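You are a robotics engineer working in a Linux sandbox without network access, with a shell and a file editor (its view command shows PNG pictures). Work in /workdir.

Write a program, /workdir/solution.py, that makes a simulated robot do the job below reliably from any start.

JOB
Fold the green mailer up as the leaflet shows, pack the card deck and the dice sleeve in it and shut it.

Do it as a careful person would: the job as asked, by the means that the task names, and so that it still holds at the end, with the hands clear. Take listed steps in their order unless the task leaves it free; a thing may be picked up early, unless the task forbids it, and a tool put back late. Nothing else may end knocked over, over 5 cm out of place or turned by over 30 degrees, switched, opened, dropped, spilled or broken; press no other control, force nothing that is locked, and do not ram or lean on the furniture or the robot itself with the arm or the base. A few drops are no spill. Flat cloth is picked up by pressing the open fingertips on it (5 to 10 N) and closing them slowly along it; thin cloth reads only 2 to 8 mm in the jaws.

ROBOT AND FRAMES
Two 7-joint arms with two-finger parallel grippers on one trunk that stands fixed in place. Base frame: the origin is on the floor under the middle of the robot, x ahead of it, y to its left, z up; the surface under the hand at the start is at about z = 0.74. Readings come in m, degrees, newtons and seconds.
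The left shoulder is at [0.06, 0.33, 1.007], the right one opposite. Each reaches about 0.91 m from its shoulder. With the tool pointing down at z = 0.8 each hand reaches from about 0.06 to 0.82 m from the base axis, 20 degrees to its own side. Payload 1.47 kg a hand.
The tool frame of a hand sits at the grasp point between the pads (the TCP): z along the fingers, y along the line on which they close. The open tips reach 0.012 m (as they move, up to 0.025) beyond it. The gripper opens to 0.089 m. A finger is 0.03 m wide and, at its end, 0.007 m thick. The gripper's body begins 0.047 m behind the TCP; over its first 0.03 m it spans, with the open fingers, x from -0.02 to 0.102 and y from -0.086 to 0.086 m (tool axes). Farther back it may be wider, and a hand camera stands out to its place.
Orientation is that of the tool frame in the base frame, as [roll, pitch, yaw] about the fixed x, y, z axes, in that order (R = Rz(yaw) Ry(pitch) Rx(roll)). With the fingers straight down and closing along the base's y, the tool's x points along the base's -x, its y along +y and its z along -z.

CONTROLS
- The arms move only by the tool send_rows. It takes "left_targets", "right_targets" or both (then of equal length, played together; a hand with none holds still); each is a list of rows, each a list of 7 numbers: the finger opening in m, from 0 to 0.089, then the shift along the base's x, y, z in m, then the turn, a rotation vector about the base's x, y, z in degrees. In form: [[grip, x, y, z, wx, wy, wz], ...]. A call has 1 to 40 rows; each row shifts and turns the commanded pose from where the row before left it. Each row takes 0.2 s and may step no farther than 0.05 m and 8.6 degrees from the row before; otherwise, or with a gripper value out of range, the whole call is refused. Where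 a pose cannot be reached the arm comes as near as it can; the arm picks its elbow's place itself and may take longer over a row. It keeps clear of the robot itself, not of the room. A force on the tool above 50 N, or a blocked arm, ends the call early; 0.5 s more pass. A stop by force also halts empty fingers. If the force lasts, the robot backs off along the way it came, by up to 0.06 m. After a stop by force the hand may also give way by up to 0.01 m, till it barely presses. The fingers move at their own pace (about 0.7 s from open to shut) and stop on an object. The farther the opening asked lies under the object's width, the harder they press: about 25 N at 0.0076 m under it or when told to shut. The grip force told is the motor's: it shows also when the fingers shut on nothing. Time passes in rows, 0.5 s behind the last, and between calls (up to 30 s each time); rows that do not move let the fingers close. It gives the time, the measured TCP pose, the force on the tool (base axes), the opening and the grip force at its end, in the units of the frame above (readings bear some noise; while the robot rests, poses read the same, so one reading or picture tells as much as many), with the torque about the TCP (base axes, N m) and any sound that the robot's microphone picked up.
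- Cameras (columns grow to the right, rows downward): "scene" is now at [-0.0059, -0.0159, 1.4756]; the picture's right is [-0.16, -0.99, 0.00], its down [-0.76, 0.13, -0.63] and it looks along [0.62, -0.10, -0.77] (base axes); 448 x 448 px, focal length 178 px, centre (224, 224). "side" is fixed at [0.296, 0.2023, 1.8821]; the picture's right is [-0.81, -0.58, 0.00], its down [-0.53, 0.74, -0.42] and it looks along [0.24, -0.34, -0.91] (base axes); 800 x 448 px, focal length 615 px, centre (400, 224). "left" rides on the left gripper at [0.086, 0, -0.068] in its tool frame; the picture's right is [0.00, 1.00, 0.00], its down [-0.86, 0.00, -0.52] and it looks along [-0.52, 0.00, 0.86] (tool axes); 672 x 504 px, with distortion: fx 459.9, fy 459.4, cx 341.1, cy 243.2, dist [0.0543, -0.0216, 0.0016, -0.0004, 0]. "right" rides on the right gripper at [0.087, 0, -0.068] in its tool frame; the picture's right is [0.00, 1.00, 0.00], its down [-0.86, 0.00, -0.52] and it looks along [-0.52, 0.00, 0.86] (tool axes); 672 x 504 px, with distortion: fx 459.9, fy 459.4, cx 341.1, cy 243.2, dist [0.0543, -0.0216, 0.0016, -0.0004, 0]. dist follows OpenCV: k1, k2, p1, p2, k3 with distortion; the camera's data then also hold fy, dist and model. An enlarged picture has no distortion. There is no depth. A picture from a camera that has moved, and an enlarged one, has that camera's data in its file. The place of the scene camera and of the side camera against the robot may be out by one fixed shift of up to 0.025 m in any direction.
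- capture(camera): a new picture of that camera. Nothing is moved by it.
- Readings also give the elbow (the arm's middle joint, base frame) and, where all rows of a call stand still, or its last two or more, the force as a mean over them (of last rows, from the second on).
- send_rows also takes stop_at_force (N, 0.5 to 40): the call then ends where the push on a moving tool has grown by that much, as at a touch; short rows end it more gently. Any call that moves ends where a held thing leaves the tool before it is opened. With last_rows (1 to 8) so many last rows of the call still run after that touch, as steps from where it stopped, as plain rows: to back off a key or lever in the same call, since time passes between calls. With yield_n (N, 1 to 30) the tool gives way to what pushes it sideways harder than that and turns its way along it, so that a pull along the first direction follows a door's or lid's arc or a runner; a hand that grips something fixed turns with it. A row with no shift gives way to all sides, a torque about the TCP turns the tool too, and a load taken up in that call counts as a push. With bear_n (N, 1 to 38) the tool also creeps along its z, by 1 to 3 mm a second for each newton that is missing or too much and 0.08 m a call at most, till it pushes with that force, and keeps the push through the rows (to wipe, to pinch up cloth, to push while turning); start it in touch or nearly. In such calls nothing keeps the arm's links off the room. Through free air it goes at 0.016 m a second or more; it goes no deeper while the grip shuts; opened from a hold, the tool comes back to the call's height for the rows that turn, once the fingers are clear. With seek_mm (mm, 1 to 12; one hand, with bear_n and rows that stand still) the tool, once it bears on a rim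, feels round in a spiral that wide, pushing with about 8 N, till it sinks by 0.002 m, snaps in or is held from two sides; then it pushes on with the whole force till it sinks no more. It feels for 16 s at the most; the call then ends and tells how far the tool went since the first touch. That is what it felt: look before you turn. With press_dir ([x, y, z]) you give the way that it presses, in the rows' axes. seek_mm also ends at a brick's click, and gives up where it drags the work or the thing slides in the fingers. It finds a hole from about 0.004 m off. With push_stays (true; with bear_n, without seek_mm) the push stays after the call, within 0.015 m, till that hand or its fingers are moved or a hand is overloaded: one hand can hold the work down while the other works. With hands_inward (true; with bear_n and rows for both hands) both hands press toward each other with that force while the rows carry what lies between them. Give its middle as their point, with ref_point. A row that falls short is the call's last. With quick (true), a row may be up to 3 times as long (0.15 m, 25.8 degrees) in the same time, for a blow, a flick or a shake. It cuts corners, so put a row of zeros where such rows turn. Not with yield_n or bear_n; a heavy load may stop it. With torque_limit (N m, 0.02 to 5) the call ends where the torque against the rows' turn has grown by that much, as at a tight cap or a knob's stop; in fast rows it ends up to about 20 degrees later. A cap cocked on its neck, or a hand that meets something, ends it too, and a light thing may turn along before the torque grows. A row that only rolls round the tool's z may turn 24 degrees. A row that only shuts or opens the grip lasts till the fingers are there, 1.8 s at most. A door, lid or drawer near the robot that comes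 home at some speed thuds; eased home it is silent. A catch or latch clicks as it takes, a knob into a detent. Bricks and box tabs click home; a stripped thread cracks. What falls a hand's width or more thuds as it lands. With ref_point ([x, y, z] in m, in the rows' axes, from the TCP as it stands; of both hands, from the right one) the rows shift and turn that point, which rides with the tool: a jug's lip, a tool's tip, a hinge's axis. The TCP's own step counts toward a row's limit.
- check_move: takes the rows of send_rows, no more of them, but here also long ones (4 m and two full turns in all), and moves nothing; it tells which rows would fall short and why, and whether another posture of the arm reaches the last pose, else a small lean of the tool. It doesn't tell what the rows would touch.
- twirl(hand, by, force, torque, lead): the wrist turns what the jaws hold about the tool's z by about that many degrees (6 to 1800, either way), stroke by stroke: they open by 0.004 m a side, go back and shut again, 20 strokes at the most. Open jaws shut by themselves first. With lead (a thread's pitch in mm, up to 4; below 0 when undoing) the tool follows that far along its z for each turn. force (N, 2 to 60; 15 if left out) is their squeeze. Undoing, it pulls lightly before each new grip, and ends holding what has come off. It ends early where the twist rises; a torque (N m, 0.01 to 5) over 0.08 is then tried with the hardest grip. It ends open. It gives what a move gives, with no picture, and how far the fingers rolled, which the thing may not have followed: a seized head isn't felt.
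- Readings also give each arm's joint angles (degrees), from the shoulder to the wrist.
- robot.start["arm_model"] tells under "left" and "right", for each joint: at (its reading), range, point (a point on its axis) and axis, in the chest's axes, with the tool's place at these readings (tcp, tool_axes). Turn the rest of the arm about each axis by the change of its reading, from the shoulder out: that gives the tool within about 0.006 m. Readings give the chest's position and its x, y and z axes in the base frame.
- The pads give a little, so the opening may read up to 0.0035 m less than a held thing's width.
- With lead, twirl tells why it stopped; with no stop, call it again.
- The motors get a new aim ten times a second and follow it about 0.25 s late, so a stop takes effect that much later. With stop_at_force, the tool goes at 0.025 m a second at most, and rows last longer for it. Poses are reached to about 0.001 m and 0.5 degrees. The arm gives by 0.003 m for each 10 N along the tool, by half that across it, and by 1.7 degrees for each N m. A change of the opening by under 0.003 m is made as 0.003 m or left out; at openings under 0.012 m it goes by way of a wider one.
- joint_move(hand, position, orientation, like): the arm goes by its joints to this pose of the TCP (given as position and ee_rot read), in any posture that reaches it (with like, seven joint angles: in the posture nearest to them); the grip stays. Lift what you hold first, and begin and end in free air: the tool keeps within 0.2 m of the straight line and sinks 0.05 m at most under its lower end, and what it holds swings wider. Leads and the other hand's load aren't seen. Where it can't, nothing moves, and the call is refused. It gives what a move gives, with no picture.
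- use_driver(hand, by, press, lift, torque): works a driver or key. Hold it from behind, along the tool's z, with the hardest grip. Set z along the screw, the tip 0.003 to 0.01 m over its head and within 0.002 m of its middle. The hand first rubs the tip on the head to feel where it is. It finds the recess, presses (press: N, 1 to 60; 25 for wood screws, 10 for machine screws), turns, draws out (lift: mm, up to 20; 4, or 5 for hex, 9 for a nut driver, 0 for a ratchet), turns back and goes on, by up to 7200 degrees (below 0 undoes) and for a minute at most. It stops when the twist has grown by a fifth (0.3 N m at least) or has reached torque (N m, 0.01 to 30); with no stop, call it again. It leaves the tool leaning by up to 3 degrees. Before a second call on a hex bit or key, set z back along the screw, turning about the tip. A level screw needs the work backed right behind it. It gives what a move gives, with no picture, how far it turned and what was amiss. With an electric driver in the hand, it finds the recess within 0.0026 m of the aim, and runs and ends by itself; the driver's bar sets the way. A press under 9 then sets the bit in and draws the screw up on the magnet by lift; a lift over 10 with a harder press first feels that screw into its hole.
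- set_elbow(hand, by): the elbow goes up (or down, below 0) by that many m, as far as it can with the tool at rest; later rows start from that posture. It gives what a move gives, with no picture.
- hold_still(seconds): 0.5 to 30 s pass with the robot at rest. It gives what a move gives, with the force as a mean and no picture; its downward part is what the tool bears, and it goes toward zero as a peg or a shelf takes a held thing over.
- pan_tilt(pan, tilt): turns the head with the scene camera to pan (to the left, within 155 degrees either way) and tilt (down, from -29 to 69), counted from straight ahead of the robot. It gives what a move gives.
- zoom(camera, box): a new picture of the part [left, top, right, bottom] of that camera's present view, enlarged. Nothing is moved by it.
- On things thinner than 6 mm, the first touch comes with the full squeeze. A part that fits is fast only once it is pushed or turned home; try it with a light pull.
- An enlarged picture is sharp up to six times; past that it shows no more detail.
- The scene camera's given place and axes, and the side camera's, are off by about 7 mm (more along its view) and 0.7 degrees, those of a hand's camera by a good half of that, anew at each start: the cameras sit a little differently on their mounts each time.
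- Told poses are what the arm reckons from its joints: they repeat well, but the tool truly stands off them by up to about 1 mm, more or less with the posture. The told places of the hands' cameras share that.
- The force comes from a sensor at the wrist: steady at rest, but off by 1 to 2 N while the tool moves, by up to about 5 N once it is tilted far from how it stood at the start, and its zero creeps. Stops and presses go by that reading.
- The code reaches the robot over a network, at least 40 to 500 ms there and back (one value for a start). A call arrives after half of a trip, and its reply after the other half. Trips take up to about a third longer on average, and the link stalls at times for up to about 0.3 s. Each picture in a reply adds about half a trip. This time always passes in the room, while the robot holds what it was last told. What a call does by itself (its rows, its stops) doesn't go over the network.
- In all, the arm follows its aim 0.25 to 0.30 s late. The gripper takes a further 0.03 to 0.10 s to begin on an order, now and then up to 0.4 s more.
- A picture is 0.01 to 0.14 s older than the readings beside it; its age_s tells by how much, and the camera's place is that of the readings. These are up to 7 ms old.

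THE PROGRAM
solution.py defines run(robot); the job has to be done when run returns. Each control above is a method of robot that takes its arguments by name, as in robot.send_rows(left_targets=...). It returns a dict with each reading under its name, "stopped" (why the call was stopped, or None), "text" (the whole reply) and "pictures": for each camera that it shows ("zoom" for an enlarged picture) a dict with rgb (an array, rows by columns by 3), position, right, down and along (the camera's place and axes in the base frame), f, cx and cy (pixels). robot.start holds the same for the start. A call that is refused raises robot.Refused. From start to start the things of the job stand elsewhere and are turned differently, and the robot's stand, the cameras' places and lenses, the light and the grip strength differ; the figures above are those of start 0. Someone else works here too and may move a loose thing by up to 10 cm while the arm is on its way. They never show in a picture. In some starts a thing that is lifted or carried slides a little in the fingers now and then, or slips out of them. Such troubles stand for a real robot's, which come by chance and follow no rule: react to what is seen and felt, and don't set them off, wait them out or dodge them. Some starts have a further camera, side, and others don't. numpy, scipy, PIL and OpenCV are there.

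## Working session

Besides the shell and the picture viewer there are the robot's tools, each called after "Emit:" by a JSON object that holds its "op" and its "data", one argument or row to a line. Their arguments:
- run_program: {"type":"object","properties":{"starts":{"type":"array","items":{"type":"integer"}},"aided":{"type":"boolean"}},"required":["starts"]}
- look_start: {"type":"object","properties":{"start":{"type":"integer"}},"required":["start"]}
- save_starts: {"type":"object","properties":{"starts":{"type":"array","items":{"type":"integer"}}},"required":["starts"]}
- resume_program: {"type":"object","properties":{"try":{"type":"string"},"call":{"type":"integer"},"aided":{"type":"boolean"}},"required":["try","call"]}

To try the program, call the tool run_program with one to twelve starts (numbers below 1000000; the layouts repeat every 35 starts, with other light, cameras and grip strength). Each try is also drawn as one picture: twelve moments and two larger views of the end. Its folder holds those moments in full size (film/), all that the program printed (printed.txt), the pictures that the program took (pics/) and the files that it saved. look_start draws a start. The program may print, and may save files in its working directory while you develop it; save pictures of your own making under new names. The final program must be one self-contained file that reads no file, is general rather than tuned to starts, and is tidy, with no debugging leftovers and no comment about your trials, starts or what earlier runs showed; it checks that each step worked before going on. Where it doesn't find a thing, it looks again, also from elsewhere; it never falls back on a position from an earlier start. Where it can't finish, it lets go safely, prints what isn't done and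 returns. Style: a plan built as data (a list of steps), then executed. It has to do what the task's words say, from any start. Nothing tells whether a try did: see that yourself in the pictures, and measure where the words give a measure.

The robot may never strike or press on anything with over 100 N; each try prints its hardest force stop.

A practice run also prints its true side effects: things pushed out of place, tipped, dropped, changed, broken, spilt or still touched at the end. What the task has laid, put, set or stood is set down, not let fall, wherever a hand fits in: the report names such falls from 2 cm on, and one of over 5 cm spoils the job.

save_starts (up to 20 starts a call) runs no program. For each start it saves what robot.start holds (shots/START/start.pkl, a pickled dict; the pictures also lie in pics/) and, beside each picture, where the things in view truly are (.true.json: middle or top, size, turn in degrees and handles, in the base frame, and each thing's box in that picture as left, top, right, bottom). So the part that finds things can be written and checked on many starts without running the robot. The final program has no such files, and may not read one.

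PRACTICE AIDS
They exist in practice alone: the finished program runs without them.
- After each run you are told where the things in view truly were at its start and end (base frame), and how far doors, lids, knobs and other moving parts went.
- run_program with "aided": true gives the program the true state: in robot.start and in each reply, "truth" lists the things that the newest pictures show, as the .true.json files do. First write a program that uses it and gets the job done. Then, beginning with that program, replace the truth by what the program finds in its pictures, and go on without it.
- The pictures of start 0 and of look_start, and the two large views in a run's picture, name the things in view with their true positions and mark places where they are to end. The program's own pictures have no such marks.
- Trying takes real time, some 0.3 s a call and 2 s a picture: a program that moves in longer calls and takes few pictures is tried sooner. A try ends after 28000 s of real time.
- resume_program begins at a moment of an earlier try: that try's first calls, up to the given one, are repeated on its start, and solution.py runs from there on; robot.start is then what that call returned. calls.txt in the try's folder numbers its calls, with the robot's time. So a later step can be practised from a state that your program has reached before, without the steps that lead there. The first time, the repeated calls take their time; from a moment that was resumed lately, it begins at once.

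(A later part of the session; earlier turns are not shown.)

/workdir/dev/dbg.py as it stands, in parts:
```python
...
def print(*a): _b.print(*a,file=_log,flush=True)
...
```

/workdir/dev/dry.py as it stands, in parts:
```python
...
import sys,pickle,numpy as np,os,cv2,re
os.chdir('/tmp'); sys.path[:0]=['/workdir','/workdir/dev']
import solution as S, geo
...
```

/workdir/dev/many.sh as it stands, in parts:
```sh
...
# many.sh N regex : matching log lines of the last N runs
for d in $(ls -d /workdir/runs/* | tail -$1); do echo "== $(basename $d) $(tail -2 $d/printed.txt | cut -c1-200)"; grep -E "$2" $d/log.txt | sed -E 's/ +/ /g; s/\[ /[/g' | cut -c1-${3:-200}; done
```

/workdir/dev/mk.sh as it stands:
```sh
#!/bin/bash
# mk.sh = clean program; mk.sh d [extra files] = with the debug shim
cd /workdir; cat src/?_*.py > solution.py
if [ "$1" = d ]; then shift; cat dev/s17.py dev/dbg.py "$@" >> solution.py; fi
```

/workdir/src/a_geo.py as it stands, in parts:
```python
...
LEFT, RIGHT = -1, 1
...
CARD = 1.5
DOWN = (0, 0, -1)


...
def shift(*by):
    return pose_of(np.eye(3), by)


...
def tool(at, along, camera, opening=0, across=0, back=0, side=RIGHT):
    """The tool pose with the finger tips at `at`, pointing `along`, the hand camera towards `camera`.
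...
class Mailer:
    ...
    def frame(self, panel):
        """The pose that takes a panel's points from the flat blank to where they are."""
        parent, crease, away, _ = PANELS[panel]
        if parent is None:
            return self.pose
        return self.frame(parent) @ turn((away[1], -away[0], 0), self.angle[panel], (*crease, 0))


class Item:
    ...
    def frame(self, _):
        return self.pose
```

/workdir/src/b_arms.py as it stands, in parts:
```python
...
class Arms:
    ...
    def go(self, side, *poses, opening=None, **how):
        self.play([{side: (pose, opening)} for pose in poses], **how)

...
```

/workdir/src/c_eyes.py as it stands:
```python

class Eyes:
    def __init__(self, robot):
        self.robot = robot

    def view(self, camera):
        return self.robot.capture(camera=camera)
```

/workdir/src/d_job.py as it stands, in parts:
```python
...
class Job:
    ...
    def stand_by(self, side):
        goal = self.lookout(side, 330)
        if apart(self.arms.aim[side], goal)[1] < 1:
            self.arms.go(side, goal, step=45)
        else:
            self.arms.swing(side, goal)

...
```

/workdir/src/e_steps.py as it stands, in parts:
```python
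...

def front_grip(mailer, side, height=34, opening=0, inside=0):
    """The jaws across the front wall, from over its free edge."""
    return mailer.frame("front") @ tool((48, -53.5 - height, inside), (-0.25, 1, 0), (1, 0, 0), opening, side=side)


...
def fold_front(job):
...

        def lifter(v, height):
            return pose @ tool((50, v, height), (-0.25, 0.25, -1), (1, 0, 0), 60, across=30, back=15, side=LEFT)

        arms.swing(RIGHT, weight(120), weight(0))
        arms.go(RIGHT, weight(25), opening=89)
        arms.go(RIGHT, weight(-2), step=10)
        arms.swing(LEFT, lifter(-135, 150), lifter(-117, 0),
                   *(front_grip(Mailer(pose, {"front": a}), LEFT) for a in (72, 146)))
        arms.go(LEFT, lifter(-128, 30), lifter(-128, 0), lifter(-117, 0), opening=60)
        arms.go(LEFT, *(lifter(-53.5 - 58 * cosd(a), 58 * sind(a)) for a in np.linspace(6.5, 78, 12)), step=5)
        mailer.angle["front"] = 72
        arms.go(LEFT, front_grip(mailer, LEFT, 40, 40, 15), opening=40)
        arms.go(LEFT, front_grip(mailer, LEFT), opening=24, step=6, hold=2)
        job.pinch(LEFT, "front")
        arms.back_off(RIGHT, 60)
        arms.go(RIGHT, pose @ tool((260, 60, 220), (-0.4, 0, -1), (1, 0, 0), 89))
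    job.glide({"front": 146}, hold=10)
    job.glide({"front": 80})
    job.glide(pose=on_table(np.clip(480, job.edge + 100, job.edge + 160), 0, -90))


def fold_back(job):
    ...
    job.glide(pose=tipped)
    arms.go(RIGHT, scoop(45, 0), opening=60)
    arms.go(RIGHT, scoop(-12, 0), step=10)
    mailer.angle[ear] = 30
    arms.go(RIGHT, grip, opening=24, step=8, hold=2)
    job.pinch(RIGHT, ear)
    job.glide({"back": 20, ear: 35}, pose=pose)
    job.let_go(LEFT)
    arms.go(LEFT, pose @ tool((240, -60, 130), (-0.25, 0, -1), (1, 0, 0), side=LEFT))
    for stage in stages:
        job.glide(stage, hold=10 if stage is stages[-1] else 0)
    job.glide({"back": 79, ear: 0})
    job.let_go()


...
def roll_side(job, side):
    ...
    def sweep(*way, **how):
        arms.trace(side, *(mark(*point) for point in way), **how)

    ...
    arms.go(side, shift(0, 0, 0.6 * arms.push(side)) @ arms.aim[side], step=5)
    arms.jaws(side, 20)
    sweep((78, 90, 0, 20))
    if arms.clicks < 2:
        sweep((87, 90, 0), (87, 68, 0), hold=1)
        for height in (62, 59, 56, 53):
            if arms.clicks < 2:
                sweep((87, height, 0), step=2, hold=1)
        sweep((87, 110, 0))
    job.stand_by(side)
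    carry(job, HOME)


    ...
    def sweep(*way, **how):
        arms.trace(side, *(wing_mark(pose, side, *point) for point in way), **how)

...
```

```bash
cd /workdir && cat > dev/sub.py <<'E'
def sub(p,a,b,n=1):
    p='/workdir/'+({'a':'src/a_geo.py','b':'src/b_arms.py','c':'src/c_eyes.py','d':'src/d_job.py','e':'src/e_steps.py','f':'src/f_run.py'}.get(p,p))
    s=open(p).read(); assert a in s,a; open(p,'w').write(s.replace(a,b,n))
def cut(p,a,b,new):
    "replace from a up to (not including) b"
    p='/workdir/'+({'a':'src/a_geo.py','b':'src/b_arms.py','c':'src/c_eyes.py','d':'src/d_job.py','e':'src/e_steps.py','f':'src/f_run.py'}.get(p,p))
    s=open(p).read(); i=s.index(a); j=s.index(b,i) if b else len(s); open(p,'w').write(s[:i]+new+s[j:])
E
PYTHONPATH=dev python3 - <<'E'
from sub import *
sub('e','''def front_grip(mailer, side, height=34, opening=0, inside=0):
    """The jaws across the front wall, from over its free edge."""
    return mailer.frame("front") @ tool((48, -53.5 - height, inside), (-0.25, 1, 0), (1, 0, 0), opening, side=side)
''','''def front_grip(mailer, side, height=34, opening=0, inside=0, camera=OUTWARD):
    """The jaws across the front wall, from over its free edge."""
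    return mailer.frame("front") @ tool((48, -53.5 - height, inside), (-0.25, 1, 0), camera, opening, side=side)
''')
sub('a','DOWN = (0, 0, -1)\n','DOWN, OUTWARD, INWARD, FORWARD = (0, 0, -1), (1, 0, 0), (-1, 0, 0), (0, -1, 0)\n')
sub('e','(-0.25, 0.25, -1), (1, 0, 0), 60, across=30,','(-0.25, 0.25, -1), INWARD, 60, across=-30,')
sub('e','{"front": a}), LEFT)','{"front": a}), LEFT, camera=INWARD)')
sub('e','front_grip(mailer, LEFT, 40, 40, 15)','front_grip(mailer, LEFT, 40, 40, 15, INWARD)')
sub('e','front_grip(mailer, LEFT), opening=24','front_grip(mailer, LEFT, camera=INWARD), opening=24')
sub('e','pose @ tool((240, -60, 130), (-0.25, 0, -1), (1, 0, 0), side=LEFT))','shift(0, 230, 30) @ arms.aim[LEFT])')
sub('e','        sweep((87, 110, 0))\n    job.stand_by(side)','        sweep((87, 110, 0))\n    arms.go(side, shift(60, -side * 60, 60) @ arms.aim[side])\n    job.stand_by(side)')
E
sed -i 's/shift(60, -side \* 60, 60) @ arms.aim/shift(0, -side * 90, 60) @ arms.aim/' src/e_steps.py
dev/mk.sh d; for a in "330" "260 416,-86,-73 527,232,58 403,-350,155" "420 598,-132,-119 743,91,34 735,-438,-151"; do echo "== $a"; python3 dev/dry.py $a 2>&1 | cut -c1-200 | tail -30; done; PAN=1 python3 dev/dry.py | cut -c1-150
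```

```text
== 330
  !! margin -8 [96, -48, -30, 139, -32, 69, -13] swing<fold_front:530
pack:769 l:J7lim=4
== 260 416,-86,-73 527,232,58 403,-350,155
pack:769 l:J7lim=4
== 420 598,-132,-119 743,91,34 735,-438,-151
  !! margin -2 [20, 70, 0, 23, 0, 87, -126] reachable_grip:711<pick<clear_away:743
  !! margin -2 [20, 70, 0, 23, 0, 87, -126] reachable_grip:711<pick<clear_away:743
pack:769 l:J7lim=4
  !! margin -8 [96, -48, -30, 139, -32, 69, -13] swing<fold_front:530
fold_back:563 r:cam/wR=2
roll_side:653 r:ink/oR=2 r:ink/rR=2
roll_side:653 l:ink/oL=2 l:ink/rL=2
pack:769 l:J7lim=4
set_down<pack:770 r:out/li=2 r:ouu/li=1 r:out/tu=1 r:ouu/tu=1
squeeze_wing<fold_flaps:833 r:knu/wR=-1 r:ink/wR=-0 r:out/wR=-1
squeeze_wing<fold_flaps:833 r:bod/wR=-1
squeeze_wing<fold_flaps:833 r:bod/wR=-0 r:knu/wR=1
fold_tuck<fold_flaps:836 l:knu/tu=1
fold_tuck<fold_flaps:836 l:bod/tu=-0
fold_tuck<fold_flaps:836 l:bod/tu=-0
fold_tuck<fold_flaps:836 l:bod/tu=-0
squeeze_wing<fold_flaps:837 l:knu/wL=-1 l:ink/wL=-0 l:out/wL=-1
squeeze_wing<fold_flaps:837 l:bod/wL=-1
squeeze_wing<fold_flaps:837 l:bod/wL=-0 l:knu/wL=1
shut_lid:874 l:knu/tu=-0 l:ink/tu=-1 l:out/tu=-1 l:bod/tu=-1 l:ouu/tu=-1
shut_lid:875 l:out/tu=-0 l:bod/tu=-1 l:ouu/tu=0 l:out/li=-0 l:ouu/li=0 l:ink/tu=1
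shut_lid:876 l:out/li=1 l:ouu/li=1 l:bod/tu=-1 l:out/tu=-1 l:ink/tu=1 l:ouu/tu=-1
```

Emit:
{"op": "run_program", "data": {
  "starts": [17,2],
  "aided": true
}}

```text
start 17: the program crashed; ended at 14 s after 5 calls; force stops 0; side effects: none; picture: runs/036_start17/film.png
truly, at the start (base frame, m): green mailer middle [0.474, -0.071, 0.741], turned -90.0 degrees; card deck middle [0.562, 0.214, 0.749], turned 42.0 degrees; green mailer inside top [0.478, -0.071, 0.742], turned -90.0 degrees; dice sleeve middle [0.578, -0.377, 0.751], turned 0.0 degrees; green mailer left inner wall middle [0.475, 0.117, 0.741], turned to 0.0 degrees (shut 90.0, open 0.0); green mailer left wall top middle [0.475, 0.084, 0.741], turned to 0.0 degrees (shut 90.0, open 0.0); green mailer left outer wall middle [0.475, 0.051, 0.741], turned to -0.0 degrees (shut 90.0, open 0.0); green mailer left front ear middle [0.392, 0.041, 0.741], turned to -0.0 degrees (shut 90.0, open 0.0); green mailer left back ear middle [0.557, 0.041, 0.741], turned to 0.0 degrees (shut 90.0, open 0.0); green mailer right front ear middle [0.391, -0.182, 0.741], turned to -0.0 degrees (shut 90.0, open 0.0); green mailer right wall top middle [0.473, -0.226, 0.741], turned to 0.0 degrees (shut 90.0, open 0.0); green mailer right outer wall middle [0.473, -0.193, 0.741], turned to -0.0 degrees (shut 90.0, open 0.0); green mailer right inner wall middle [0.473, -0.259, 0.741], turned to 0.0 degrees (shut 90.0, open 0.0); green mailer front wall middle [0.39, -0.071, 0.741], turned to 0.0 degrees (shut 90.0, open 0.0); green mailer right back ear middle [0.556, -0.183, 0.741], turned to 0.0 degrees (shut 90.0, open 0.0); green mailer left lid wing middle [0.643, 0.034, 0.741], turned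 to 0.0 degrees (shut 90.0, open 0.0)
truly, at the end (base frame, m): green mailer middle [0.474, -0.071, 0.741], turned -90.0 degrees; card deck middle [0.562, 0.214, 0.749], turned 42.0 degrees; green mailer inside top [0.478, -0.071, 0.742], turned -90.0 degrees; dice sleeve middle [0.578, -0.377, 0.751], turned 0.0 degrees; green mailer right inner wall middle [0.473, -0.259, 0.741], turned to 0.0 degrees (shut 90.0, open 0.0); green mailer right wall top middle [0.473, -0.226, 0.741], turned to 0.0 degrees (shut 90.0, open 0.0); green mailer right outer wall middle [0.473, -0.193, 0.741], turned to -0.0 degrees (shut 90.0, open 0.0); green mailer right back ear middle [0.556, -0.183, 0.741], turned to 0.0 degrees (shut 90.0, open 0.0); green mailer right front ear middle [0.391, -0.182, 0.741], turned to -0.0 degrees (shut 90.0, open 0.0); green mailer right lid wing middle [0.642, -0.178, 0.741], turned to 0.0 degrees (shut 90.0, open 0.0); green mailer left inner wall middle [0.475, 0.117, 0.741], turned to 0.0 degrees (shut 90.0, open 0.0); green mailer left wall top middle [0.475, 0.084, 0.741], turned to 0.0 degrees (shut 90.0, open 0.0); green mailer back wall middle [0.559, -0.071, 0.741], turned to -0.0 degrees (shut 90.0, open 0.0); green mailer left outer wall middle [0.475, 0.051, 0.741], turned to -0.0 degrees (shut 90.0, open 0.0); green mailer front wall middle [0.39, -0.071, 0.741], turned to 0.0 degrees (shut 90.0, open 0.0); green mailer lid middle [0.642, -0.072, 0.741], turned to -0.0 degrees (shut 90.0, open 0.0)
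truly, parts that move: green mailer left inner wall turns from 90 (shut) to 0 (open) degrees: 0 at the start, 0 to 0 on the way, 0 at the end; green mailer left wall top turns from 90 (shut) to 0 (open) degrees: 0 at the start, 0 to 0 on the way, 0 at the end; green mailer left outer wall turns from 90 (shut) to 0 (open) degrees: -0 at the start, -0 to -0 on the way, -0 at the end; green mailer left front ear turns from 90 (shut) to 0 (open) degrees: -0 at the start, -0 to -0 on the way, -0 at the end; green mailer left back ear turns from 90 (shut) to 0 (open) degrees: 0 at the start, 0 to 0 on the way, 0 at the end; green mailer right front ear turns from 90 (shut) to 0 (open) degrees: -0 at the start, -0 to -0 on the way, -0 at the end; green mailer right wall top turns from 90 (shut) to 0 (open) degrees: 0 at the start, 0 to 0 on the way, 0 at the end; green mailer right outer wall turns from 90 (shut) to 0 (open) degrees: -0 at the start, -0 to -0 on the way, -0 at the end
Traceback (most recent call last):
  File "solution.py", line 929, in run
    action(job, *arguments)
    ~~~~~~^^^^^^^^^^^^^^^^^
  File "solution.py", line 1004, in survey
    _survey0(job); r=job.eyes.robot
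    ~~~~~~~~^^^^^
  File "solution.py", line 410, in survey
    job.eyes.view("scene")
    ~~~~~~~~~~~~~^^^^^^^^^
  File "solution.py", line 984, in _view
    _D.append(dict(where=_where(),cam=camera,t=r['time_s'],truth=r.get('truth'),known=dict(_A),things={k:v for k,v in _T.items() if 'now' not in v},pose=j.mailer.pose,angle=dict(j.mailer.angle),holds={s:str(v) for s,v in j.holds.items()},
                                               ~^^^^^^^^^^
KeyError: 'time_s'

start 2: the program crashed; ended at 9 s after 5 calls; force stops 0; side effects: none; picture: runs/036_start2/film.png
truly, at the start (base frame, m): green mailer middle [0.598, -0.132, 0.741], turned -119.0 degrees; card deck middle [0.743, 0.091, 0.751], turned 124.0 degrees; green mailer inside top [0.601, -0.134, 0.742], turned -119.0 degrees; dice sleeve middle [0.735, -0.438, 0.751], turned -151.0 degrees
truly, at the end (base frame, m): green mailer middle [0.598, -0.132, 0.741], turned -119.0 degrees; card deck middle [0.743, 0.091, 0.751], turned 124.0 degrees; green mailer inside top [0.601, -0.134, 0.742], turned -119.0 degrees; dice sleeve middle [0.735, -0.438, 0.751], turned -151.0 degrees; green mailer right inner wall middle [0.506, -0.297, 0.741], turned to 0.0 degrees (shut 90.0, open 0.0); green mailer right wall top middle [0.522, -0.268, 0.741], turned to 0.0 degrees (shut 90.0, open 0.0); green mailer right outer wall middle [0.539, -0.239, 0.741], turned to -0.0 degrees (shut 90.0, open 0.0); green mailer right back ear middle [0.616, -0.27, 0.741], turned to 0.0 degrees (shut 90.0, open 0.0); green mailer right front ear middle [0.471, -0.19, 0.741], turned to -0.0 degrees (shut 90.0, open 0.0); green mailer right lid wing middle [0.694, -0.307, 0.741], turned to 0.0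 degrees (shut 90.0, open 0.0); green mailer back wall middle [0.672, -0.173, 0.741], turned to 0.0 degrees (shut 90.0, open 0.0); green mailer front wall middle [0.524, -0.091, 0.741], turned to -0.0 degrees (shut 90.0, open 0.0); green mailer lid middle [0.745, -0.214, 0.741], turned to -0.0 degrees (shut 90.0, open 0.0)
truly, parts that move: green mailer right inner wall turns from 90 (shut) to 0 (open) degrees: 0 at the start, 0 to 0 on the way, 0 at the end; green mailer right wall top turns from 90 (shut) to 0 (open) degrees: 0 at the start, 0 to 0 on the way, 0 at the end; green mailer right outer wall turns from 90 (shut) to 0 (open) degrees: -0 at the start, -0 to -0 on the way, -0 at the end; green mailer right back ear turns from 90 (shut) to 0 (open) degrees: 0 at the start, 0 to 0 on the way, 0 at the end; green mailer right front ear turns from 90 (shut) to 0 (open) degrees: -0 at the start, -0 to -0 on the way, -0 at the end; green mailer right lid wing turns from 90 (shut) to 0 (open) degrees: 0 at the start, 0 to 0 on the way, 0 at the end; green mailer back wall turns from 90 (shut) to 0 (open) degrees: 0 at the start, 0 to 0 on the way, 0 at the end; green mailer front wall turns from 90 (shut) to 0 (open) degrees: -0 at the start, -0 to -0 on the way, -0 at the end
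Traceback (most recent call last):
  File "solution.py", line 929, in run
    action(job, *arguments)
    ~~~~~~^^^^^^^^^^^^^^^^^
  File "solution.py", line 1004, in survey
    _survey0(job); r=job.eyes.robot
    ~~~~~~~~^^^^^
  File "solution.py", line 410, in survey
    job.eyes.view("scene")
    ~~~~~~~~~~~~~^^^^^^^^^
  File "solution.py", line 984, in _view
    _D.append(dict(where=_where(),cam=camera,t=r['time_s'],truth=r.get('truth'),known=dict(_A),things={k:v for k,v in _T.items() if 'now' not in v},pose=j.mailer.pose,angle=dict(j.mailer.angle),holds={s:str(v) for s,v in j.holds.items()},
                                               ~^^^^^^^^^^
KeyError: 'time_s'
```

```bash
cd /workdir && sed -i "s/cam=camera,t=r\['time_s'\]/cam=camera,t=j.arms.reply['time_s']/" dev/dbg.py && dev/mk.sh d && cat > dev/last.sh <<'E'
#!/bin/bash
# last.sh [run glob, default last] [keep regex] [tail]: log with call numbers
python3 - "$@" <<'PY'
import sys,glob,re
a=sys.argv[1:]+['','','200'][len(sys.argv)-1:]
for d in (sorted(glob.glob('/workdir/runs/'+a[0]+'*')) if a[0] else sorted(glob.glob('/workdir/runs/*'))[-1:]):
    C=[(int(l.split()[0]),float(l.split()[1])) for l in open(d+'/calls.txt') if l[0].isdigit() and 'capture' not in l and 'zoom' not in l]
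    out=[]
    for l in open(d+'/log.txt'):
        m=re.search(r' t=([\d.]+)',l)
        if m and C: l=l.replace(m[0],' #%d'%min(C,key=lambda c:abs(c[1]-float(m[1])))[0],1)
        if re.search(a[1],l): out.append(re.sub(' +',' ',l).replace('[ ','[').rstrip()[:220])
    print('==',d[14:]); print('\n'.join(out[-int(a[2]):])); p=open(d+'/printed.txt').read()[-300:].strip()
    if p: print(p)
PY
E
```

```text
(no output)
```

Emit:
{"op": "run_program", "data": {
  "starts": [2],
  "aided": true
}}

```text
start 2: the program crashed; ended at 8 s after 5 calls; force stops 0; side effects: none; picture: runs/037_start2/film.png
truly, at the start (base frame, m): green mailer middle [0.598, -0.132, 0.741], turned -119.0 degrees; card deck middle [0.743, 0.091, 0.751], turned 124.0 degrees; green mailer inside top [0.601, -0.134, 0.742], turned -119.0 degrees; dice sleeve middle [0.735, -0.438, 0.751], turned -151.0 degrees
truly, at the end (base frame, m): green mailer middle [0.598, -0.132, 0.741], turned -119.0 degrees; card deck middle [0.743, 0.091, 0.751], turned 124.0 degrees; green mailer inside top [0.601, -0.134, 0.742], turned -119.0 degrees; dice sleeve middle [0.735, -0.438, 0.751], turned -151.0 degrees; green mailer right inner wall middle [0.506, -0.297, 0.741], turned to 0.0 degrees (shut 90.0, open 0.0); green mailer right wall top middle [0.522, -0.268, 0.741], turned to 0.0 degrees (shut 90.0, open 0.0); green mailer right outer wall middle [0.539, -0.239, 0.741], turned to -0.0 degrees (shut 90.0, open 0.0); green mailer right back ear middle [0.616, -0.27, 0.741], turned to 0.0 degrees (shut 90.0, open 0.0); green mailer right front ear middle [0.471, -0.19, 0.741], turned to -0.0 degrees (shut 90.0, open 0.0); green mailer right lid wing middle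 [0.694, -0.307, 0.741], turned to 0.0 degrees (shut 90.0, open 0.0); green mailer back wall middle [0.672, -0.173, 0.741], turned to 0.0 degrees (shut 90.0, open 0.0); green mailer front wall middle [0.524, -0.091, 0.741], turned to -0.0 degrees (shut 90.0, open 0.0); green mailer lid middle [0.745, -0.214, 0.741], turned to -0.0 degrees (shut 90.0, open 0.0)
truly, parts that move: green mailer right inner wall turns from 90 (shut) to 0 (open) degrees: 0 at the start, 0 to 0 on the way, 0 at the end; green mailer right wall top turns from 90 (shut) to 0 (open) degrees: 0 at the start, 0 to 0 on the way, 0 at the end; green mailer right outer wall turns from 90 (shut) to 0 (open) degrees: -0 at the start, -0 to -0 on the way, -0 at the end; green mailer right back ear turns from 90 (shut) to 0 (open) degrees: 0 at the start, 0 to 0 on the way, 0 at the end; green mailer right front ear turns from 90 (shut) to 0 (open) degrees: -0 at the start, -0 to -0 on the way, -0 at the end; green mailer right lid wing turns from 90 (shut) to 0 (open) degrees: 0 at the start, 0 to 0 on the way, 0 at the end; green mailer back wall turns from 90 (shut) to 0 (open) degrees: 0 at the start, 0 to 0 on the way, 0 at the end; green mailer front wall turns from 90 (shut) to 0 (open) degrees: -0 at the start, -0 to -0 on the way, -0 at the end
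Traceback (most recent call last):
  File "solution.py", line 929, in run
    action(job, *arguments)
    ~~~~~~^^^^^^^^^^^^^^^^^
  File "solution.py", line 1005, in survey
    if hasattr(r,'fake'): job.edge=r.edge; job.mailer.pose=on_table(*r.box); return
                                                           ~~~~~~~~^^^^^^^^
TypeError: <run_path>.on_table() argument after * must be an iterable, not function
```

```bash
cd /workdir && ls && wc -l src/* dev/*
```

```text
dev
pics
runs
shots
solution.py
src
start0
  174 src/a_geo.py
  151 src/b_arms.py
    7 src/c_eyes.py
   89 src/d_job.py
  478 src/e_steps.py
   31 src/f_run.py
  159 dev/core.py
   79 dev/dbg.py
   63 dev/dry.py
   15 dev/e1.py
   50 dev/geo.py
   10 dev/grid.py
   15 dev/last.sh
  117 dev/lib0.py
    3 dev/many.sh
    4 dev/mk.sh
   26 dev/opt_ear.py
    1 dev/s17.py
    8 dev/sheet.py
  178 dev/st.py
    7 dev/sub.py
   22 dev/vis.py
 1687 total
```

```bash
cd /workdir && cat src/a_geo.py src/b_arms.py
```

```text
"""Fold the green mailer, pack the card deck and the dice sleeve in it and shut it.

Lengths are in mm and angles in degrees; poses are 4x4 matrices in the base frame.
The mailer's own frame lies in the middle of its floor: u to the right, v towards the lid, z up.
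A side (LEFT or RIGHT) names a hand as well as that half of the mailer.
"""
import math

import cv2
import numpy as np
from scipy.spatial.transform import Rotation

LEFT, RIGHT = -1, 1
SIDES = (LEFT, RIGHT)
NAME = {LEFT: "left", RIGHT: "right"}
TABLE = 740.0
CARD = 1.5
DOWN, OUTWARD, INWARD, FORWARD = (0, 0, -1), (1, 0, 0), (-1, 0, 0), (0, -1, 0)


class Trouble(Exception):
    """A step did not go as planned."""


def require(condition, otherwise):
    if not condition:
        raise Trouble(otherwise)


# ---------------------------------------------------------------- geometry

def sind(a):
    return math.sin(math.radians(a))


def cosd(a):
    return math.cos(math.radians(a))


def lerp(a, b, t):
    return a + (b - a) * t


def wrap(angle, period=360, lowest=None):
    lowest = -period / 2 if lowest is None else lowest
    return (angle - lowest) % period + lowest


def unit(v):
    v = np.asarray(v, float)
    return v / np.linalg.norm(v, axis=-1, keepdims=True)


def pose_of(rotation, place):
    pose = np.eye(4)
    pose[:3, :3], pose[:3, 3] = rotation, place
    return pose


def shift(*by):
    return pose_of(np.eye(3), by)


def turn(axis, angle, through=(0, 0, 0)):
    rotation = cv2.Rodrigues(unit(axis) * math.radians(angle))[0]
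    return pose_of(rotation, through - rotation @ through)


def apply(pose, points):
    return np.asarray(points, float) @ pose[:3, :3].T + pose[:3, 3]


def difference(a, b):
    """The shift and the rotation vector that lead from pose a to pose b."""
    return b[:3, 3] - a[:3, 3], Rotation.from_matrix(b[:3, :3] @ a[:3, :3].T).as_rotvec(degrees=True)


def apart(a, b):
    """Distance and angle between two poses."""
    return tuple(np.linalg.norm(part) for part in difference(a, b))


def between(a, b, t):
    offset, twist = difference(a, b)
    return pose_of(Rotation.from_rotvec(twist * t, degrees=True).as_matrix() @ a[:3, :3], a[:3, 3] + offset * t)


def on_table(x, y, yaw, height=CARD / 2):
    return shift(x, y, TABLE + height) @ turn((0, 0, 1), yaw)


def yaw_of(pose):
    return math.degrees(math.atan2(pose[1, 0], pose[0, 0]))


def finger_reach(opening):
    """How far the finger tips stand beyond the TCP; they swing on links."""
    return math.sqrt(55 ** 2 - (opening / 2 - 9) ** 2) - 30.6


def tool(at, along, camera, opening=0, across=0, back=0, side=RIGHT):
    """The tool pose with the finger tips at `at`, pointing `along`, the hand camera towards `camera`.

    `across` and `back` pick another point of the jaws to lie there. The arguments are meant
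    for the right side; with side=LEFT the pose is mirrored in the plane of the first axis.
    """
    flip = np.array([side, 1, 1])
    z = unit(flip * along)
    x = unit(flip * camera - z * (flip * camera @ z))
    axes = np.column_stack([x, np.cross(z, x), z])
    return pose_of(axes, flip * at - axes @ (0, side * across, finger_reach(opening) - back))


# ---------------------------------------------------------------- the things

def blank_panels():
    """name -> (parent, point on the crease, direction away from it, outline in the flat blank)."""
    def whole(half):
        return half + [(-u, v) for u, v in half[::-1]]

    panels = {
        "floor": (None, None, None, whole([(90.5, -53.5), (90.5, 53.5)])),
        "front": ("floor", (0, -53.5), (0, -1), whole([(88.5, -53.5), (88.5, -114), (11, -114), (8, -106), (3, -103)])),
        "back": ("floor", (0, 53.5), (0, 1), whole([(88.5, 53.5), (88.5, 115.5)])),
        "lid": ("back", (0, 115.5), (0, 1), whole([(83, 115.5), (83, 219.5)])),
        "tuck": ("lid", (0, 219.5), (0, 1), whole([(79.5, 219.5), (79.5, 253), (77, 264), (69, 272), (58, 275)])),
    }
    for s in SIDES:
        for name, parent, crease, outline in (
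            ("front ear", "front", 88.3, [(88.3, -55.5), (133, -55.5), (136, -59), (136, -97), (112, -111), (88.3, -112.5)]),
            ("back ear", "back", 88.3, [(88.3, 55.5), (133, 55.5), (136, 59), (136, 98), (112, 112), (88.3, 113.5)]),
            ("outer", "floor", 90.5, [(90.5, -54.3), (152.3, -54.3), (152.3, 54.3), (90.5, 54.3)]),
            ("ridge", ("outer", s), 152.3, [(152.3, -51.5), (156.8, -51.5), (156.8, 51.5), (152.3, 51.5)]),
            ("inner", ("ridge", s), 156.8, [(156.8, -51.5), (216, -49), (216, 49), (156.8, 51.5)]),
            ("wing", "lid", 83, [(83, 118), (88, 118), (101, 123), (117, 135), (135, 161), (135, 196), (83, 214)]),
        ):
            panels[name, s] = (parent, (s * crease, 0), (s, 0), [(s * u, v) for u, v in outline])
    return panels


PANELS = blank_panels()


class Mailer:
    """Where the mailer is and how far each of its creases is folded."""
    colour = "green"
    faces = {name: np.array([(u, v, 0.0) for u, v in panel[3]]) for name, panel in PANELS.items()}

    def __init__(self, pose=None, angles=()):
        self.pose = pose
        self.angle = {**dict.fromkeys(PANELS, 0.0), **dict(angles)}

    def frame(self, panel):
        """The pose that takes a panel's points from the flat blank to where they are."""
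        parent, crease, away, _ = PANELS[panel]
        if parent is None:
            return self.pose
        return self.frame(parent) @ turn((away[1], -away[0], 0), self.angle[panel], (*crease, 0))


class Item:
    """A block to be packed; the jaws close across its width, which lies along its own y."""

    def __init__(self, name, colour, length, width, height):
        self.name, self.colour, self.width, self.height, self.length = name, colour, width, height, length
        self.pose = None
        self.angle = {}
        foot = np.array([(1, 1, 0), (-1, 1, 0), (-1, -1, 0), (1, -1, 0)]) * (length / 2, width / 2, 0)
        top = foot + (0, 0, height)
        self.faces = {"top": top, **{k: np.array([foot[k - 1], foot[k], top[k], top[k - 1]]) for k in range(4)}}

    def frame(self, _):
        return self.pose


# ---------------------------------------------------------------- the arms

class Kinematics:
    """One arm's joints, to pick postures from which a motion can be followed."""

    def __init__(self, start, side):
        model = start["arm_model"][NAME[side]]
        chest = pose_of(np.array(start["chest axes"]).T, 1000 * np.array(start["chest position"]))
        self.at, self.limits = np.radians(model["at"]), np.radians(model["range"])
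        self.points = apply(chest, 1000 * np.array(model["point"]))
        self.axes = unit(np.array(model["axis"]) @ chest[:3, :3].T)
        tool_axes = Rotation.from_matrix(np.array(model["tool_axes"]).T).as_matrix()
        self.tool = chest @ pose_of(tool_axes, 1000 * np.array(model["tcp"]))
        self.twists = np.zeros((7, 4, 4))
        self.twists[:, :3, :3] = np.cross(np.eye(3), self.axes[:, None])
        self.twists[:, :3, 3] = np.cross(self.points, self.axes)

    def forward(self, q):
        """For each row of joint angles: the tool pose, the joints' points and their axes."""
        d = (q - self.at)[..., None, None]
        links = np.eye(4) + np.sin(d) * self.twists + (1 - np.cos(d)) * (self.twists @ self.twists)
        for k in range(1, 7):
            links[:, k] = links[:, k - 1] @ links[:, k]
        rotations = links[..., :3, :3]
        points = (rotations @ self.points[..., None])[..., 0] + links[..., :3, 3]
        return links[:, 6] @ self.tool, points, (rotations @ self.axes[..., None])[..., 0]

    def solve(self, goal, q, rounds, free=(1,) * 7):
        """Least-change steps towards a pose; gives the joints and the degrees they have to spare."""
        for _ in range(rounds):
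            poses, points, axes = self.forward(q)
            twist = Rotation.from_matrix(goal[:3, :3] @ poses[:, :3, :3].transpose(0, 2, 1)).as_rotvec()
            miss = np.hstack([goal[:3, 3] - poses[:, :3, 3], 300 * twist])
            jac = np.dstack([np.cross(axes, poses[:, None, :3, 3] - points), 300 * axes]) * np.array(free)[:, None]
            step = (jac @ np.linalg.solve(jac.transpose(0, 2, 1) @ jac + 100 * np.eye(6), miss[..., None]))[..., 0]
            q = q + step * np.minimum(1, 0.4 / (np.abs(step).max(1, keepdims=True) + 1e-9))
        if rounds > 10:
            q = wrap(q, 2 * np.pi)
        forearm = lerp(points[:, 3, None], points[:, 4, None], np.linspace(0, 1, 4)[:, None])
        spare = np.minimum.reduce([
            np.degrees(np.minimum(q - self.limits[:, 0], self.limits[:, 1] - q)).min(1),
            np.degrees(q[:, 3]) - 25,
            np.degrees(q[:, 5]) + 5,
            (np.hypot(forearm[..., 0], forearm[..., 1]).min(1) - 110) / 2,
            (forearm[..., 2].min(1) - TABLE - 80) / 2])
        return q, spare - 10 * np.maximum(np.linalg.norm(miss, axis=1) - 2, 0)

    def posture(self, poses):
        """The joints at the first pose from which the others follow best, and the degrees to spare."""
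        wrist = apply(poses[0], (0, 0, -250)) - self.points[0]
        bearing = math.atan2(wrist[1], wrist[0]) * np.sign(self.axes[0, 2])
        q = np.array([(bearing - 0.8 * swing, pitch * (0.1 + 0.2 * abs(swing)), swing, 1.8, 0, 1.2, 0)
                      for pitch in (1, -2) for swing in np.radians(np.arange(-60, 61, 15))])
        first, spare = self.solve(poses[0], q, 40, free=(1, 1, 0, 1, 1, 1, 1))
        q = first
        for a, b in zip(poses, poses[1:]):
            distance, angle = apart(a, b)
            count = 1 + int(distance / 50 + angle / 10)
            for k in range(1, count + 1):
                q, now = self.solve(between(a, b, k / count), q, 4)
                spare = np.minimum(spare, now)
        best = np.argmax(np.minimum(spare, 30) - 3 * abs(first[:, 2]))
        return np.degrees(first[best]), spare[best]


class Arms:
    """Moves the hands to absolute poses and keeps their latest readings."""
    HIGH = 1070

    def __init__(self, robot):
        self.robot, self.reply, self.clicks = robot, robot.start, 0
        self.kinematics = {s: Kinematics(robot.start, s) for s in SIDES}
        self.aim = {s: self.pose(s) for s in SIDES}
        self.grip = {s: min(89, self.opening(s)) for s in SIDES}

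    def reading(self, side, name):
        return np.array(self.reply[f"{NAME[side]}_{name}"])

    def pose(self, side):
        rotation = Rotation.from_euler("xyz", self.reading(side, "ee_rot"), degrees=True)
        return pose_of(rotation.as_matrix(), 1000 * self.reading(side, "position"))

    def opening(self, side):
        return 1000 * float(self.reading(side, "opening"))

    def push(self, side):
        """The upward force on the tool."""
        return self.reading(side, "force")[2]

    def play(self, frames, step=30, hold=0, touch=None):
        """Runs through frames, each {side: (pose, opening or None)}; with touch, ends at that force."""
        rows = {s: [] for s in frames[0]}
        for frame in frames:
            moves = {s: difference(self.aim[s], pose) for s, (pose, _) in frame.items()}
            count = math.ceil(max(max(np.linalg.norm(d) / step, np.linalg.norm(r) / 7, 1) for d, r in moves.values()))
            for s, (pose, opening) in frame.items():
                self.aim[s], self.grip[s] = pose, self.grip[s] if opening is None else opening
                rows[s] += [np.r_[self.grip[s] / 1000, moves[s][0] / 1000 / count, moves[s][1] / count].tolist()] * count
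        for s in rows:
            rows[s] += [[float(self.grip[s]) / 1000, 0, 0, 0, 0, 0, 0]] * hold
        options = {"stop_at_force": touch} if touch else {}
        for k in range(0, len(rows[s]), 40):
            self.reply = self.robot.send_rows(**{f"{NAME[s]}_targets": rows[s][k:k + 40] for s in rows}, **options)
            self.clicks += self.reply["text"].count("click")
            fell_short = any("reach" in key for key in self.reply)
            if self.reply["stopped"] or fell_short:
                missed = max(apart(self.aim[s], self.pose(s))[0] for s in rows)
                self.aim.update({s: self.pose(s) for s in rows})
                require(touch or not self.reply["stopped"], self.reply["stopped"])
                require(touch or missed < 15, "a pose is out of reach")
                break

    def go(self, side, *poses, opening=None, **how):
        self.play([{side: (pose, opening)} for pose in poses], **how)

    def trace(self, side, *marks, **how):
        """Goes through marks, each a pose with its opening."""
        self.play([{side: mark} for mark in marks], **how)

    def jaws(self, side, opening):
        """Sets the jaws and tells how wide they then are."""
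        self.go(side, self.aim[side], opening=opening, hold=2)
        return self.opening(side)

    def back_off(self, side, distance):
        self.go(side, self.aim[side] @ shift(0, 0, -distance))

    def aloft(self, side, pose):
        """The pose lifted clear of everything on the table, and drawn in if that is too far out."""
        pose = shift(0, 0, max(0, self.HIGH - pose[2, 3])) @ pose
        out = (apply(pose, (0, 0, -200)) - self.kinematics[side].points[0]) * (1, 1, 0)
        return shift(*-unit(out) * max(0, np.linalg.norm(out) - 590)) @ pose

    def rise(self, side):
        if self.aim[side][2, 3] < self.HIGH - 20:
            self.go(side, self.aloft(side, self.aim[side]), step=45)

    def swing(self, side, goal, *then):
        """Goes to goal by way of the free air, where it takes up a posture fit for the poses after it."""
        self.rise(side)
        above = self.aloft(side, goal)
        joints, _ = self.kinematics[side].posture([above, goal, *then])
        self.reply = self.robot.joint_move(
            hand=NAME[side], position=(above[:3, 3] / 1000).tolist(), like=joints.tolist(),
            orientation=Rotation.from_matrix(above[:3, :3]).as_euler("xyz", degrees=True).tolist())
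        self.aim[side] = self.pose(side) if self.reply["stopped"] else above
        require(not self.reply["stopped"], self.reply["stopped"])
        if goal[2, 3] < above[2, 3]:
            self.go(side, goal, step=45)
```

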